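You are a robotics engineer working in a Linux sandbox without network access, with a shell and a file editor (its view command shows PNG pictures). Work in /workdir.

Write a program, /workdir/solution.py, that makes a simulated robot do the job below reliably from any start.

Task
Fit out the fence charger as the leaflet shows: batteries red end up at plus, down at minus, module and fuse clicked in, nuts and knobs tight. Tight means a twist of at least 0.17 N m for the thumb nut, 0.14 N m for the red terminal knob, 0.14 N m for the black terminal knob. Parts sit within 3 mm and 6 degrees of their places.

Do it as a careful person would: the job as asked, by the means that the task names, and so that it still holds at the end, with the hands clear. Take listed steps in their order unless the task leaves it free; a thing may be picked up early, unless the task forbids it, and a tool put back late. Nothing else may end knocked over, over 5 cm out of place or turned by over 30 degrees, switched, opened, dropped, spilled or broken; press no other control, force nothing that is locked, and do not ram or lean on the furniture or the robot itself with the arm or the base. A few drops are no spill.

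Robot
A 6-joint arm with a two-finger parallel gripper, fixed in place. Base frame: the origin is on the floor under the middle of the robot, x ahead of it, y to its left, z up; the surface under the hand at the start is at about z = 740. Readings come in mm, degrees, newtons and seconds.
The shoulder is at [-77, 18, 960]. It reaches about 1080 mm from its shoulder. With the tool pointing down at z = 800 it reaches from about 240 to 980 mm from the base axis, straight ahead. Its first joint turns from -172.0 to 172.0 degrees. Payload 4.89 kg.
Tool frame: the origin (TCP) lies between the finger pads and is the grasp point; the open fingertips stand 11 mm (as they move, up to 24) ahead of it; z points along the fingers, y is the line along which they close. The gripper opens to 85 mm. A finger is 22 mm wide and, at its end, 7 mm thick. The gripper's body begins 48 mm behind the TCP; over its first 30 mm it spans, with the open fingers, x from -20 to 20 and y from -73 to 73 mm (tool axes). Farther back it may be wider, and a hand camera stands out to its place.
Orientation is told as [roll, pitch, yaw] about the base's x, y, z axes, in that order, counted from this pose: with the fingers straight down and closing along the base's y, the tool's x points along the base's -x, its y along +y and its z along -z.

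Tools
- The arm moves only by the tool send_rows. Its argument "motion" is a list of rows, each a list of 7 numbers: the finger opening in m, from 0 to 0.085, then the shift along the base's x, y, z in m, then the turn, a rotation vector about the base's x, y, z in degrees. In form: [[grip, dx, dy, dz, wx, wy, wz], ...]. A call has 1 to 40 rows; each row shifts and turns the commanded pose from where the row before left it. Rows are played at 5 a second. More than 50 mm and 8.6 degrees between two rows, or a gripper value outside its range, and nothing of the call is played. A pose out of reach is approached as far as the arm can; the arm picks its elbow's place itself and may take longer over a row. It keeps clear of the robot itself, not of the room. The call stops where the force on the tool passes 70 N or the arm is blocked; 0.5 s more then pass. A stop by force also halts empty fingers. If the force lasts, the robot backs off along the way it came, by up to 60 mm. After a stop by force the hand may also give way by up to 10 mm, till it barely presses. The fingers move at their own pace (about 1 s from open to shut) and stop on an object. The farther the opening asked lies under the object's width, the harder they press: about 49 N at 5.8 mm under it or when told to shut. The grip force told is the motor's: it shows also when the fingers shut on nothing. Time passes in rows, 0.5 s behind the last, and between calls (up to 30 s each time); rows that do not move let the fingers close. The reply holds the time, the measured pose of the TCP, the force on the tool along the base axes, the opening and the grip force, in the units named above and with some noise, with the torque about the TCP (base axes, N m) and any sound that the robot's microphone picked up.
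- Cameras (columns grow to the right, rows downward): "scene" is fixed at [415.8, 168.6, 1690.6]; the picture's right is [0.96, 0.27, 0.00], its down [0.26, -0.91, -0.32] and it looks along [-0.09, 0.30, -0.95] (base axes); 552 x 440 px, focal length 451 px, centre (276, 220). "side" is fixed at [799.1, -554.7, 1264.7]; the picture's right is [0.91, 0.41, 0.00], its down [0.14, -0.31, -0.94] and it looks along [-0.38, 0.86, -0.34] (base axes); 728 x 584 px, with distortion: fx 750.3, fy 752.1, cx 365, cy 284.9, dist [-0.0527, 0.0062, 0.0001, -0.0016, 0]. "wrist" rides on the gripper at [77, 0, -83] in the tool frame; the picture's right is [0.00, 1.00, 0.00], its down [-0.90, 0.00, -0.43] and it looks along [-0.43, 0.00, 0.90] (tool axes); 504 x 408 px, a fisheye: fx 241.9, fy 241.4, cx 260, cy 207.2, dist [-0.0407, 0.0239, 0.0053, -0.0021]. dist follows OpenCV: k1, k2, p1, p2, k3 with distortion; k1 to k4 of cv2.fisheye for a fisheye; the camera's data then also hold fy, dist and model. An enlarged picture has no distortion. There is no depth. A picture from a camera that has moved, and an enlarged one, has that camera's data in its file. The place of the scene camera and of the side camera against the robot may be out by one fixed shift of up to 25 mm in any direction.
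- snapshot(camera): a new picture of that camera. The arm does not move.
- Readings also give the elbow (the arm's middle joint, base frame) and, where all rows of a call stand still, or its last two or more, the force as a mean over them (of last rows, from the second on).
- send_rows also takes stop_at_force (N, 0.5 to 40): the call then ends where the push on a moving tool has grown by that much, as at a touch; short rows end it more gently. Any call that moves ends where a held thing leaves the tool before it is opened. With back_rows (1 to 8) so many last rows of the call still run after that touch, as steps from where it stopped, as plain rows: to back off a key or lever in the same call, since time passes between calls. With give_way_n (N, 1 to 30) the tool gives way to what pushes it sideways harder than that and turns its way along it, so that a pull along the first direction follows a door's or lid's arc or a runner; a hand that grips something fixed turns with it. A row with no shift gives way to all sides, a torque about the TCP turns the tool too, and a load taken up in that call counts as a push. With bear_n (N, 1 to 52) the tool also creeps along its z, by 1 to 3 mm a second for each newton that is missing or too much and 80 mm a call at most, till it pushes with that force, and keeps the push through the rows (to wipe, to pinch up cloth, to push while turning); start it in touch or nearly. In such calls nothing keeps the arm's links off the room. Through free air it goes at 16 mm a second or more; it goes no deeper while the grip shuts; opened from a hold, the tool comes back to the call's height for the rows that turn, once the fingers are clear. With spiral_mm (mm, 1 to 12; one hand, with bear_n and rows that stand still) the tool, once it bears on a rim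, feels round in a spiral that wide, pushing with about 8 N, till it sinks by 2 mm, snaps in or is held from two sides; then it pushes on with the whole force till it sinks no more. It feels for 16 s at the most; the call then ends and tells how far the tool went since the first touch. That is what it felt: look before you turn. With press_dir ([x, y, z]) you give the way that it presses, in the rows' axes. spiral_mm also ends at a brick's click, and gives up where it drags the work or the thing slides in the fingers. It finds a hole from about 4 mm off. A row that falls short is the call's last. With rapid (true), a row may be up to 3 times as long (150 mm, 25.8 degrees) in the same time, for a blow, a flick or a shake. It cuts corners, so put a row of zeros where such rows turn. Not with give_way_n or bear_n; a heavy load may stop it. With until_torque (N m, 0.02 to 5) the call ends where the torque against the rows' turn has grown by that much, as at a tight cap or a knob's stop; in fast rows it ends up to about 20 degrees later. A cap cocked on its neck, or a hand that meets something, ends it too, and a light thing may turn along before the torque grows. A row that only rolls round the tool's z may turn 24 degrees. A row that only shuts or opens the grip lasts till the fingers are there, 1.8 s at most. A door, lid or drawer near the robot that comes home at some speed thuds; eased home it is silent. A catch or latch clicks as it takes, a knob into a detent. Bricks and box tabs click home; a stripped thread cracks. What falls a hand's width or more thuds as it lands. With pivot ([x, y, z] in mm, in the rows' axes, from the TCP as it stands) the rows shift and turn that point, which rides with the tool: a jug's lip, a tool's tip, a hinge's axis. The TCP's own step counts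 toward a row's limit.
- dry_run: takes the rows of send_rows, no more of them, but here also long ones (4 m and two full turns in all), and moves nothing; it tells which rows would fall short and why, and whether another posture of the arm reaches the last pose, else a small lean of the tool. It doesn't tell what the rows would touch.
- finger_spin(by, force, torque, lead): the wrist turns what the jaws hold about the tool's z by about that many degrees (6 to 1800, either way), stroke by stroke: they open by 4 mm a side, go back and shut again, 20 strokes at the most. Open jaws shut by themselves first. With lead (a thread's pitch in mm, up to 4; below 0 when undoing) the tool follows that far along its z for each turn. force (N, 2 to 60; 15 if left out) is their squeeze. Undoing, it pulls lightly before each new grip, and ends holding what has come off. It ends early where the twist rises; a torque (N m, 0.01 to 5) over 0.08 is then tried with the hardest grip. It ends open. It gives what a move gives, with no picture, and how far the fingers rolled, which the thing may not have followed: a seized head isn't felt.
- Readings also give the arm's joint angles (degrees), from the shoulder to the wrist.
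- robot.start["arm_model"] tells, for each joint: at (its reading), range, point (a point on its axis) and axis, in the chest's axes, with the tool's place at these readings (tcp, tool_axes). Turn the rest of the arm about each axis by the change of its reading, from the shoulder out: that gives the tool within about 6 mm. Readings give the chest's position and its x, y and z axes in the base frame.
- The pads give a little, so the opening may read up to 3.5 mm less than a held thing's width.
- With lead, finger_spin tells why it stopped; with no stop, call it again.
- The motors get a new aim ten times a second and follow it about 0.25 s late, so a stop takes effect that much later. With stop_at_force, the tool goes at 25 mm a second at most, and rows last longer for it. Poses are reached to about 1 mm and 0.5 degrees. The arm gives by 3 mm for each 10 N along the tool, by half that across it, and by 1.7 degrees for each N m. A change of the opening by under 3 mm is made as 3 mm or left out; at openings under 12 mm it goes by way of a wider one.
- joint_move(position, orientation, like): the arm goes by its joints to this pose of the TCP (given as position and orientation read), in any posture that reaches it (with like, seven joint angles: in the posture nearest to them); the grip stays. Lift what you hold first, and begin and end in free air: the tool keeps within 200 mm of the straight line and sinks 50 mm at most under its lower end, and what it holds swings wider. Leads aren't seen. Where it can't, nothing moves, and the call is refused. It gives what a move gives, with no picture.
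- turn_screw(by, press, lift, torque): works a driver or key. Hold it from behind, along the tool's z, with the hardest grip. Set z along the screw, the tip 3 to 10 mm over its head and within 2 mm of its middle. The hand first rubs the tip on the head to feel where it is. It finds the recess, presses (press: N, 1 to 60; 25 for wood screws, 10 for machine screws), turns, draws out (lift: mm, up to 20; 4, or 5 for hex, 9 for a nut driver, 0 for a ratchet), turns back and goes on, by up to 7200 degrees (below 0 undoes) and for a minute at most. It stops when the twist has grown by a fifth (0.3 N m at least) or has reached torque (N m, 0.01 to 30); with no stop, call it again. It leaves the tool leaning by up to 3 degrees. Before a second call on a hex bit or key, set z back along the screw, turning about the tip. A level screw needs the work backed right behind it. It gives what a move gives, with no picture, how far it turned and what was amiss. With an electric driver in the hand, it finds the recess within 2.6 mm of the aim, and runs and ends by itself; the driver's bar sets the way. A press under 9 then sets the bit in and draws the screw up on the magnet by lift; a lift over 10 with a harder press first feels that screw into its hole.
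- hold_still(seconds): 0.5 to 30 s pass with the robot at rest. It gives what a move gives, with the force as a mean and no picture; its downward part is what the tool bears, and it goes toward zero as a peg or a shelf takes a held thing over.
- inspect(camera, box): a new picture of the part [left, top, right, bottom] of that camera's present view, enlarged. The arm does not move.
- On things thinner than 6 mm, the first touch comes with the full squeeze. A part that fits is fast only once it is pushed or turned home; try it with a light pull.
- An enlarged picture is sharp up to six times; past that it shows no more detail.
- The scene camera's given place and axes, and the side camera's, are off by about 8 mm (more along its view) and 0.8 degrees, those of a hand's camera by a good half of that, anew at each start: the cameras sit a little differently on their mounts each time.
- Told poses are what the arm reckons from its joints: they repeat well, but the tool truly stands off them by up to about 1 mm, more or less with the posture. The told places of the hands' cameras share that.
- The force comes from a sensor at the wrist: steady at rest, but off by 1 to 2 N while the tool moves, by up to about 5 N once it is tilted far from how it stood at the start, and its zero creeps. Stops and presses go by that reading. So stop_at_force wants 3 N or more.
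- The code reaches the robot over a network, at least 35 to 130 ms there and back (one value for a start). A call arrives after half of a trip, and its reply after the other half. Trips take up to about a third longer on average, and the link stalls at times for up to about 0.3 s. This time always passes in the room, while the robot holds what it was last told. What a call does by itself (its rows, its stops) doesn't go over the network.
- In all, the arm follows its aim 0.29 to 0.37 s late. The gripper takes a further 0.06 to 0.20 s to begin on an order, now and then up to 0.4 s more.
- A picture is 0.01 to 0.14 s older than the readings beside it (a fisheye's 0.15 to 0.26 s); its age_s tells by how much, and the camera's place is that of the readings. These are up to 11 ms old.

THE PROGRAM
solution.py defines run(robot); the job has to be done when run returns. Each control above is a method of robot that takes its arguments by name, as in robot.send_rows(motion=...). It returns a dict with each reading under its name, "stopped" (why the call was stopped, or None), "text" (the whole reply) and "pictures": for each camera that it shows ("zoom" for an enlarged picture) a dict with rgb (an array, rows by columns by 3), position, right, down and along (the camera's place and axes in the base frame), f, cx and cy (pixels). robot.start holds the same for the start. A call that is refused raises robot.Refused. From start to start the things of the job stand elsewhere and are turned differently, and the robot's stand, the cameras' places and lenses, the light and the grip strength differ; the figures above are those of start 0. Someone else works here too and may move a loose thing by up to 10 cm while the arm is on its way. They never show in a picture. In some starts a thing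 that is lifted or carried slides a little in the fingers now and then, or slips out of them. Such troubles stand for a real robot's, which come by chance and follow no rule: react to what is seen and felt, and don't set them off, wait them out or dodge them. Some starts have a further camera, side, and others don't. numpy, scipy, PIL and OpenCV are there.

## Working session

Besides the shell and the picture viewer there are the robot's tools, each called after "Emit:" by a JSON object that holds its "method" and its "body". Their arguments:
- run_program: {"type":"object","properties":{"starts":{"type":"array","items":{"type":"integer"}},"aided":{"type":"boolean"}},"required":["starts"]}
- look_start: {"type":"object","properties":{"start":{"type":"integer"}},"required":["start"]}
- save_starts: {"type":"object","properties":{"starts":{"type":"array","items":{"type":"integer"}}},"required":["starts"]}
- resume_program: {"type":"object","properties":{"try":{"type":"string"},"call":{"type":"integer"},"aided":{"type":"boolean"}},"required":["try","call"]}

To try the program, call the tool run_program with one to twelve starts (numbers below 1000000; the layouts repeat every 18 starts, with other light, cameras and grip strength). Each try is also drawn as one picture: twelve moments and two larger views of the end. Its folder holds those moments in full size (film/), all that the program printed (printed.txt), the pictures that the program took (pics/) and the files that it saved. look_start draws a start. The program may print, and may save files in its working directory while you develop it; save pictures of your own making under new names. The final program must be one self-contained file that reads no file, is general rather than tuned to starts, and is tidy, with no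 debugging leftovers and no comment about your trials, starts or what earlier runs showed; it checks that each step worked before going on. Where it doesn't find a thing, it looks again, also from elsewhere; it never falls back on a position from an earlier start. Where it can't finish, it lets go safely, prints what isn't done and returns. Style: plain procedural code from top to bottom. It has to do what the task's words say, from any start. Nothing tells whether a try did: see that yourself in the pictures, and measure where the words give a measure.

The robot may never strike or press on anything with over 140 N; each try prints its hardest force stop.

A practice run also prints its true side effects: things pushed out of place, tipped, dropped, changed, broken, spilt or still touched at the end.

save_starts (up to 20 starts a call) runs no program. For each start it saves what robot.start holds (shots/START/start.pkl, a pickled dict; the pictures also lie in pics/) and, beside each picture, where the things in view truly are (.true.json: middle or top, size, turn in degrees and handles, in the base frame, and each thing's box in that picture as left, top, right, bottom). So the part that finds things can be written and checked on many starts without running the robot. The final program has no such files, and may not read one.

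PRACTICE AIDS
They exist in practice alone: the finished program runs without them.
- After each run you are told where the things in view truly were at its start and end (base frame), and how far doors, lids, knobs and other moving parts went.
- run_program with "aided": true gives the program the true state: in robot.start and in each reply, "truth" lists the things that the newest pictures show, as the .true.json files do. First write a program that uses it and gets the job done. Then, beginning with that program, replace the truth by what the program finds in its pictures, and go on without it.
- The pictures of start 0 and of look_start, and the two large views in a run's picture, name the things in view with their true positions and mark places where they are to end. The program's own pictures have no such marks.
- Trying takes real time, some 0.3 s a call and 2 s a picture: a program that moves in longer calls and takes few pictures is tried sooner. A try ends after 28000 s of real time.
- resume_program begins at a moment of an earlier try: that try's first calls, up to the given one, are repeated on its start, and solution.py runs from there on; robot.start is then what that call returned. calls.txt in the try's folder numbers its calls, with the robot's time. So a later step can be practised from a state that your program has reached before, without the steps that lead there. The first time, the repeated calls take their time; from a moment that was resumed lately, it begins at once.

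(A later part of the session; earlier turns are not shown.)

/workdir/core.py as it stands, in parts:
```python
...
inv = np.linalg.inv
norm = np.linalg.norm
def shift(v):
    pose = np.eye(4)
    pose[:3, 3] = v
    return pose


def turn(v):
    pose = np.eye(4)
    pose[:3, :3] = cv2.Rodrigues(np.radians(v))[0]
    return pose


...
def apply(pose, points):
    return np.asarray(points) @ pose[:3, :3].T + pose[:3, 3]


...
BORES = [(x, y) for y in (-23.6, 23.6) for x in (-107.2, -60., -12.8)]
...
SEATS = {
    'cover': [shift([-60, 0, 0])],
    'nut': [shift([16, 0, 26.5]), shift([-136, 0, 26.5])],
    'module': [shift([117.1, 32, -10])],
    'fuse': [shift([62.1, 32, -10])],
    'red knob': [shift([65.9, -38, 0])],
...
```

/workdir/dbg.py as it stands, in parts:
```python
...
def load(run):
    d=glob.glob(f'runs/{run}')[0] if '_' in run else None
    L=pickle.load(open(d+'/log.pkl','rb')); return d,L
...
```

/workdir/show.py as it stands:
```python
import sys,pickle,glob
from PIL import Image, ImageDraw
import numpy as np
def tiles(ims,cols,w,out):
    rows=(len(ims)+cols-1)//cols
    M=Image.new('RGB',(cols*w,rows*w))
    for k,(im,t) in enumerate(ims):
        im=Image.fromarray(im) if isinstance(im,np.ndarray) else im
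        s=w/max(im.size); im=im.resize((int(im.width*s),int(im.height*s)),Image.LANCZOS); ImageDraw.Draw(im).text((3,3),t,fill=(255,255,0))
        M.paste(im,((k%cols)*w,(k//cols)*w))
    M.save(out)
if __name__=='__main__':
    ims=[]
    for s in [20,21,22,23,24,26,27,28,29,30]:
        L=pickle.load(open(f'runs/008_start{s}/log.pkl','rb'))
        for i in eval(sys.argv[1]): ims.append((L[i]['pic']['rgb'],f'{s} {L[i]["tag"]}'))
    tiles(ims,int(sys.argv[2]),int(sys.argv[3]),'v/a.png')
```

View /workdir/v/b.png

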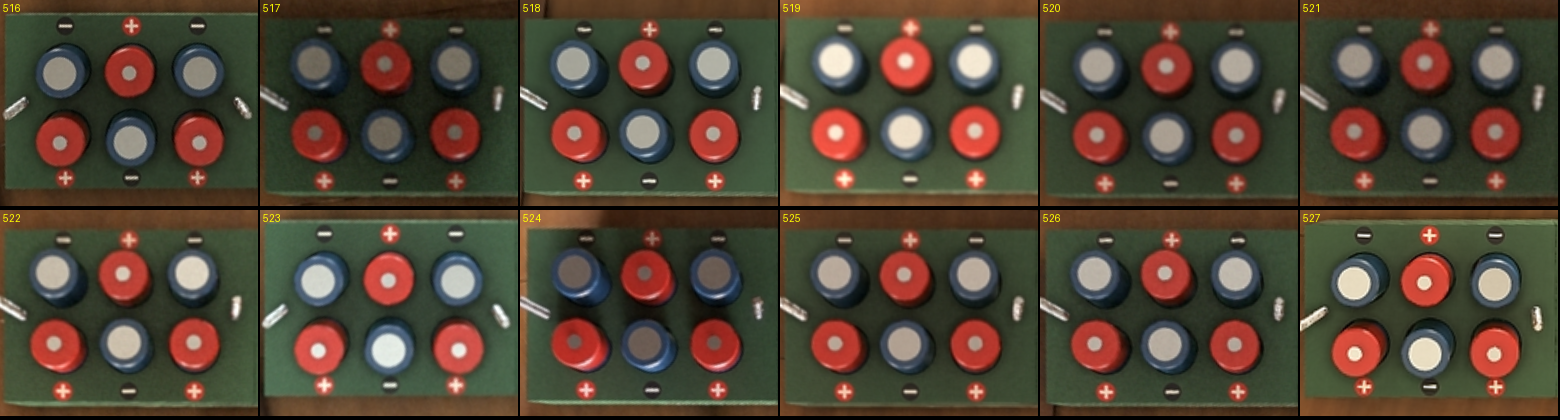

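View /workdir/v/a.png

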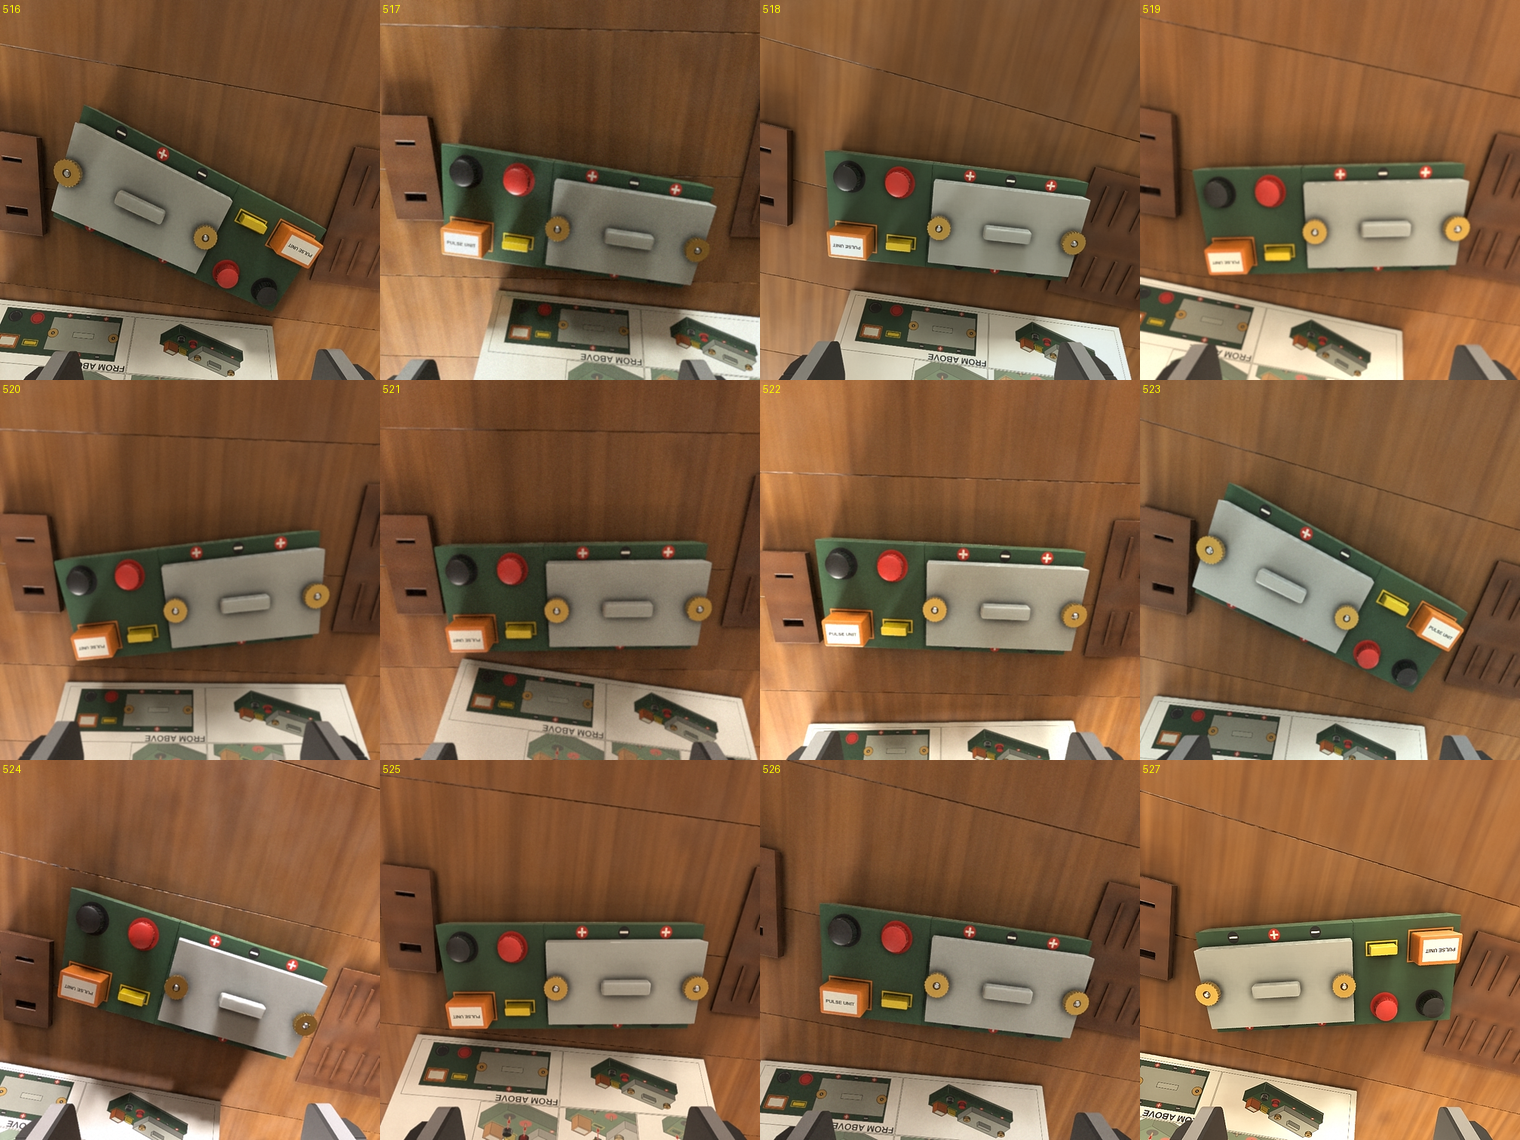

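```bash
cd /workdir; cat > u8.py <<'EOF'
from dbg import *
# case x y turn | six batteries | cover x y turn | nuts | red | black | module x y turn | fuse x y turn
T='''359 632 118|345 610 430 549 386 632 389 527 407 591 367 568|388 581 -62|423 512 352 647|362 709|335 758|276 721 -62|302 672 118
478 646 -52|431 746 394 717 459 708 422 679 488 671 452 643|440 695 -52|395 754 487 634|488 571|522 526|574 573 128|541 617 -52
336 711 -38|266 796 237 759 303 768 274 731 340 738 311 701|288 748 142|229 796 348 701|364 641|408 606|447 664 -38|404 698 -38
334 614 -34|336 641 231 654 297 667 271 628 259 694 310 602|284 647 146|221 690 347 605|367 546|414 514|449 575 -34|403 606 -34
459 637 -37|463 663 360 683 425 692 388 720 397 654 435 626|411 674 143|350 719 472 627|489 567|533 533|572 592 -37|528 625 -37
627 121 -89|649 229 601 228 648 182 602 181 650 134 603 134|625 181 91|624 257 627 105|590 54|591 -2|661 5 -89|660 60 -89
392 505 -46|400 532 301 566 367 565 334 532 335 600 367 498|350 549 -46|298 603 403 494|410 431|449 391|496 443 135|459 482 -45
281 615 122|268 591 357 537 307 617 332 577 318 512 292 551|313 565 -58|272 628 353 500|278 691|248 738|191 697 122|220 651 122
326 656 -49|274 753 238 723 304 717 268 686 334 682 299 651|287 701 -50|237 759 336 644|340 581|376 539|426 589 -50|390 630 -50
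397 645 -39|328 731 298 693 364 701 335 664 401 671 372 634|350 682 142|291 730 409 635|424 574|468 539|508 596 -38|465 631 -38
325 635 -41|259 723 229 688 295 693 264 657 331 661 299 626|280 674 139|222 724 337 624|350 563|392 526|435 582 139|393 619 -41
588 259 108|570 239 615 254 644 165 599 149 629 210 584 194|607 203 -72|583 274 631 130|603 333|586 386|521 360 -72|538 307 108'''
for i,l in enumerate(T.split('\n')):
    p=[np.array(x.split(),float) for x in l.split('|')]; C=inv(shift([*p[0][:2],0])@turn(p[0][2]*Z)); e=[];a=[]
    for k,v in zip(('battery','cover','nut','red knob','black knob','module','fuse'),p[1:]):
        if len(v)==3: a.append(abs((v[2]-p[0][2]+90)%180-90)); v=v[:2]
        S=np.array(BORES) if k=='battery' else np.array([s[:2,3] for s in SEATS[k]])
        e.append(max(norm(S-apply(C,[*q,0])[:2],axis=1).min() for q in v.reshape(-1,2)))
    print(516+i,np.round(e,1),max(a))
EOF
python u8.py
cat > u9.py <<'EOF'
import glob,json,numpy as np
from PIL import Image
from show import tiles
ims=[]
for s in (516,521,527):
    d=f'runs/032_start{s}'; fs=sorted(glob.glob(d+'/pics/*_zoom.png'),key=lambda f:int(f.split('/')[-1].split('_')[0]))
    z=[json.load(open(f[:-4]+'.json'))['position'][2] for f in fs]
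    ks=[k for k in range(12,len(fs)-3) if z[k]>1130 and z[k+1]>1130 and z[k-1]<1020]
    print(s,ks)
    k=ks[-1] if s==521 else ks[0]
    ims+=[(Image.open(fs[i]).convert('RGB'),f'{s} {i}') for i in range(k-2,k+4)]
tiles(ims,6,240,'v/a.png')
EOF
python u9.py
```

```text
516 [1.3 2.1 1.  1.  0.4 0.7 0.5] 0.0
517 [1.5 2.  1.1 0.7 1.3 1.4 0.5] 0.0
518 [1.7 0.7 1.3 0.7 0.8 1.  0.6] 0.0
519 [1.  0.6 0.3 0.5 0.2 0.1 0.4] 0.0
520 [0.9 0.9 0.4 0.2 0.7 0.2 0.2] 0.0
521 [1.7 1.  0.6 0.5 0.3 0.5 0.5] 0.0
522 [1.6 0.9 0.5 0.5 0.5 0.4 1. ] 1.0
523 [1.  0.9 0.8 0.3 0.9 0.9 1. ] 0.0
524 [1.7 0.5 0.5 0.6 1.4 1.  0.9] 1.0
525 [1.4 0.8 0.7 0.3 0.4 0.2 0.5] 1.0
526 [1.  0.5 0.5 0.2 0.3 0.7 0.6] 0.0
527 [0.8 1.2 1.  0.9 1.  0.6 1.2] 0.0
516 [46]
521 [84, 97]
527 [49]
```

View /workdir/v/a.png

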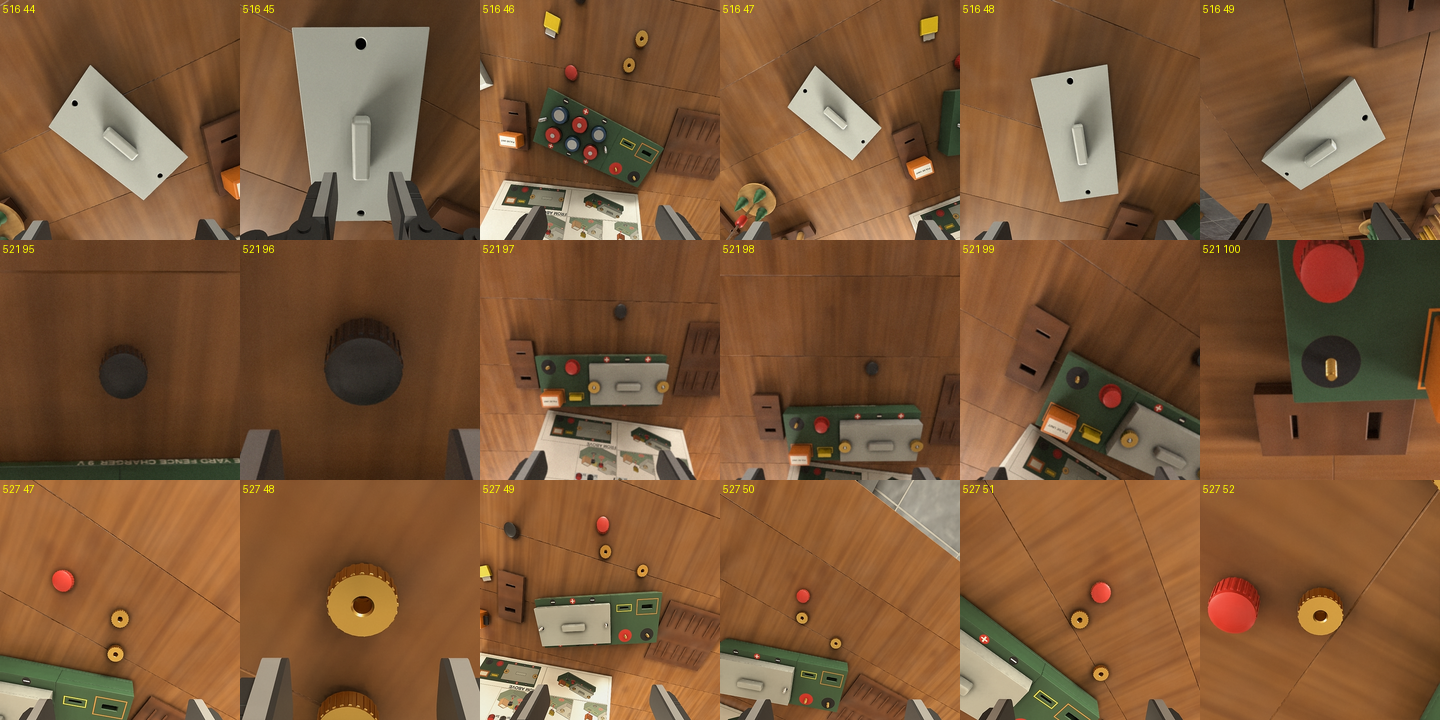

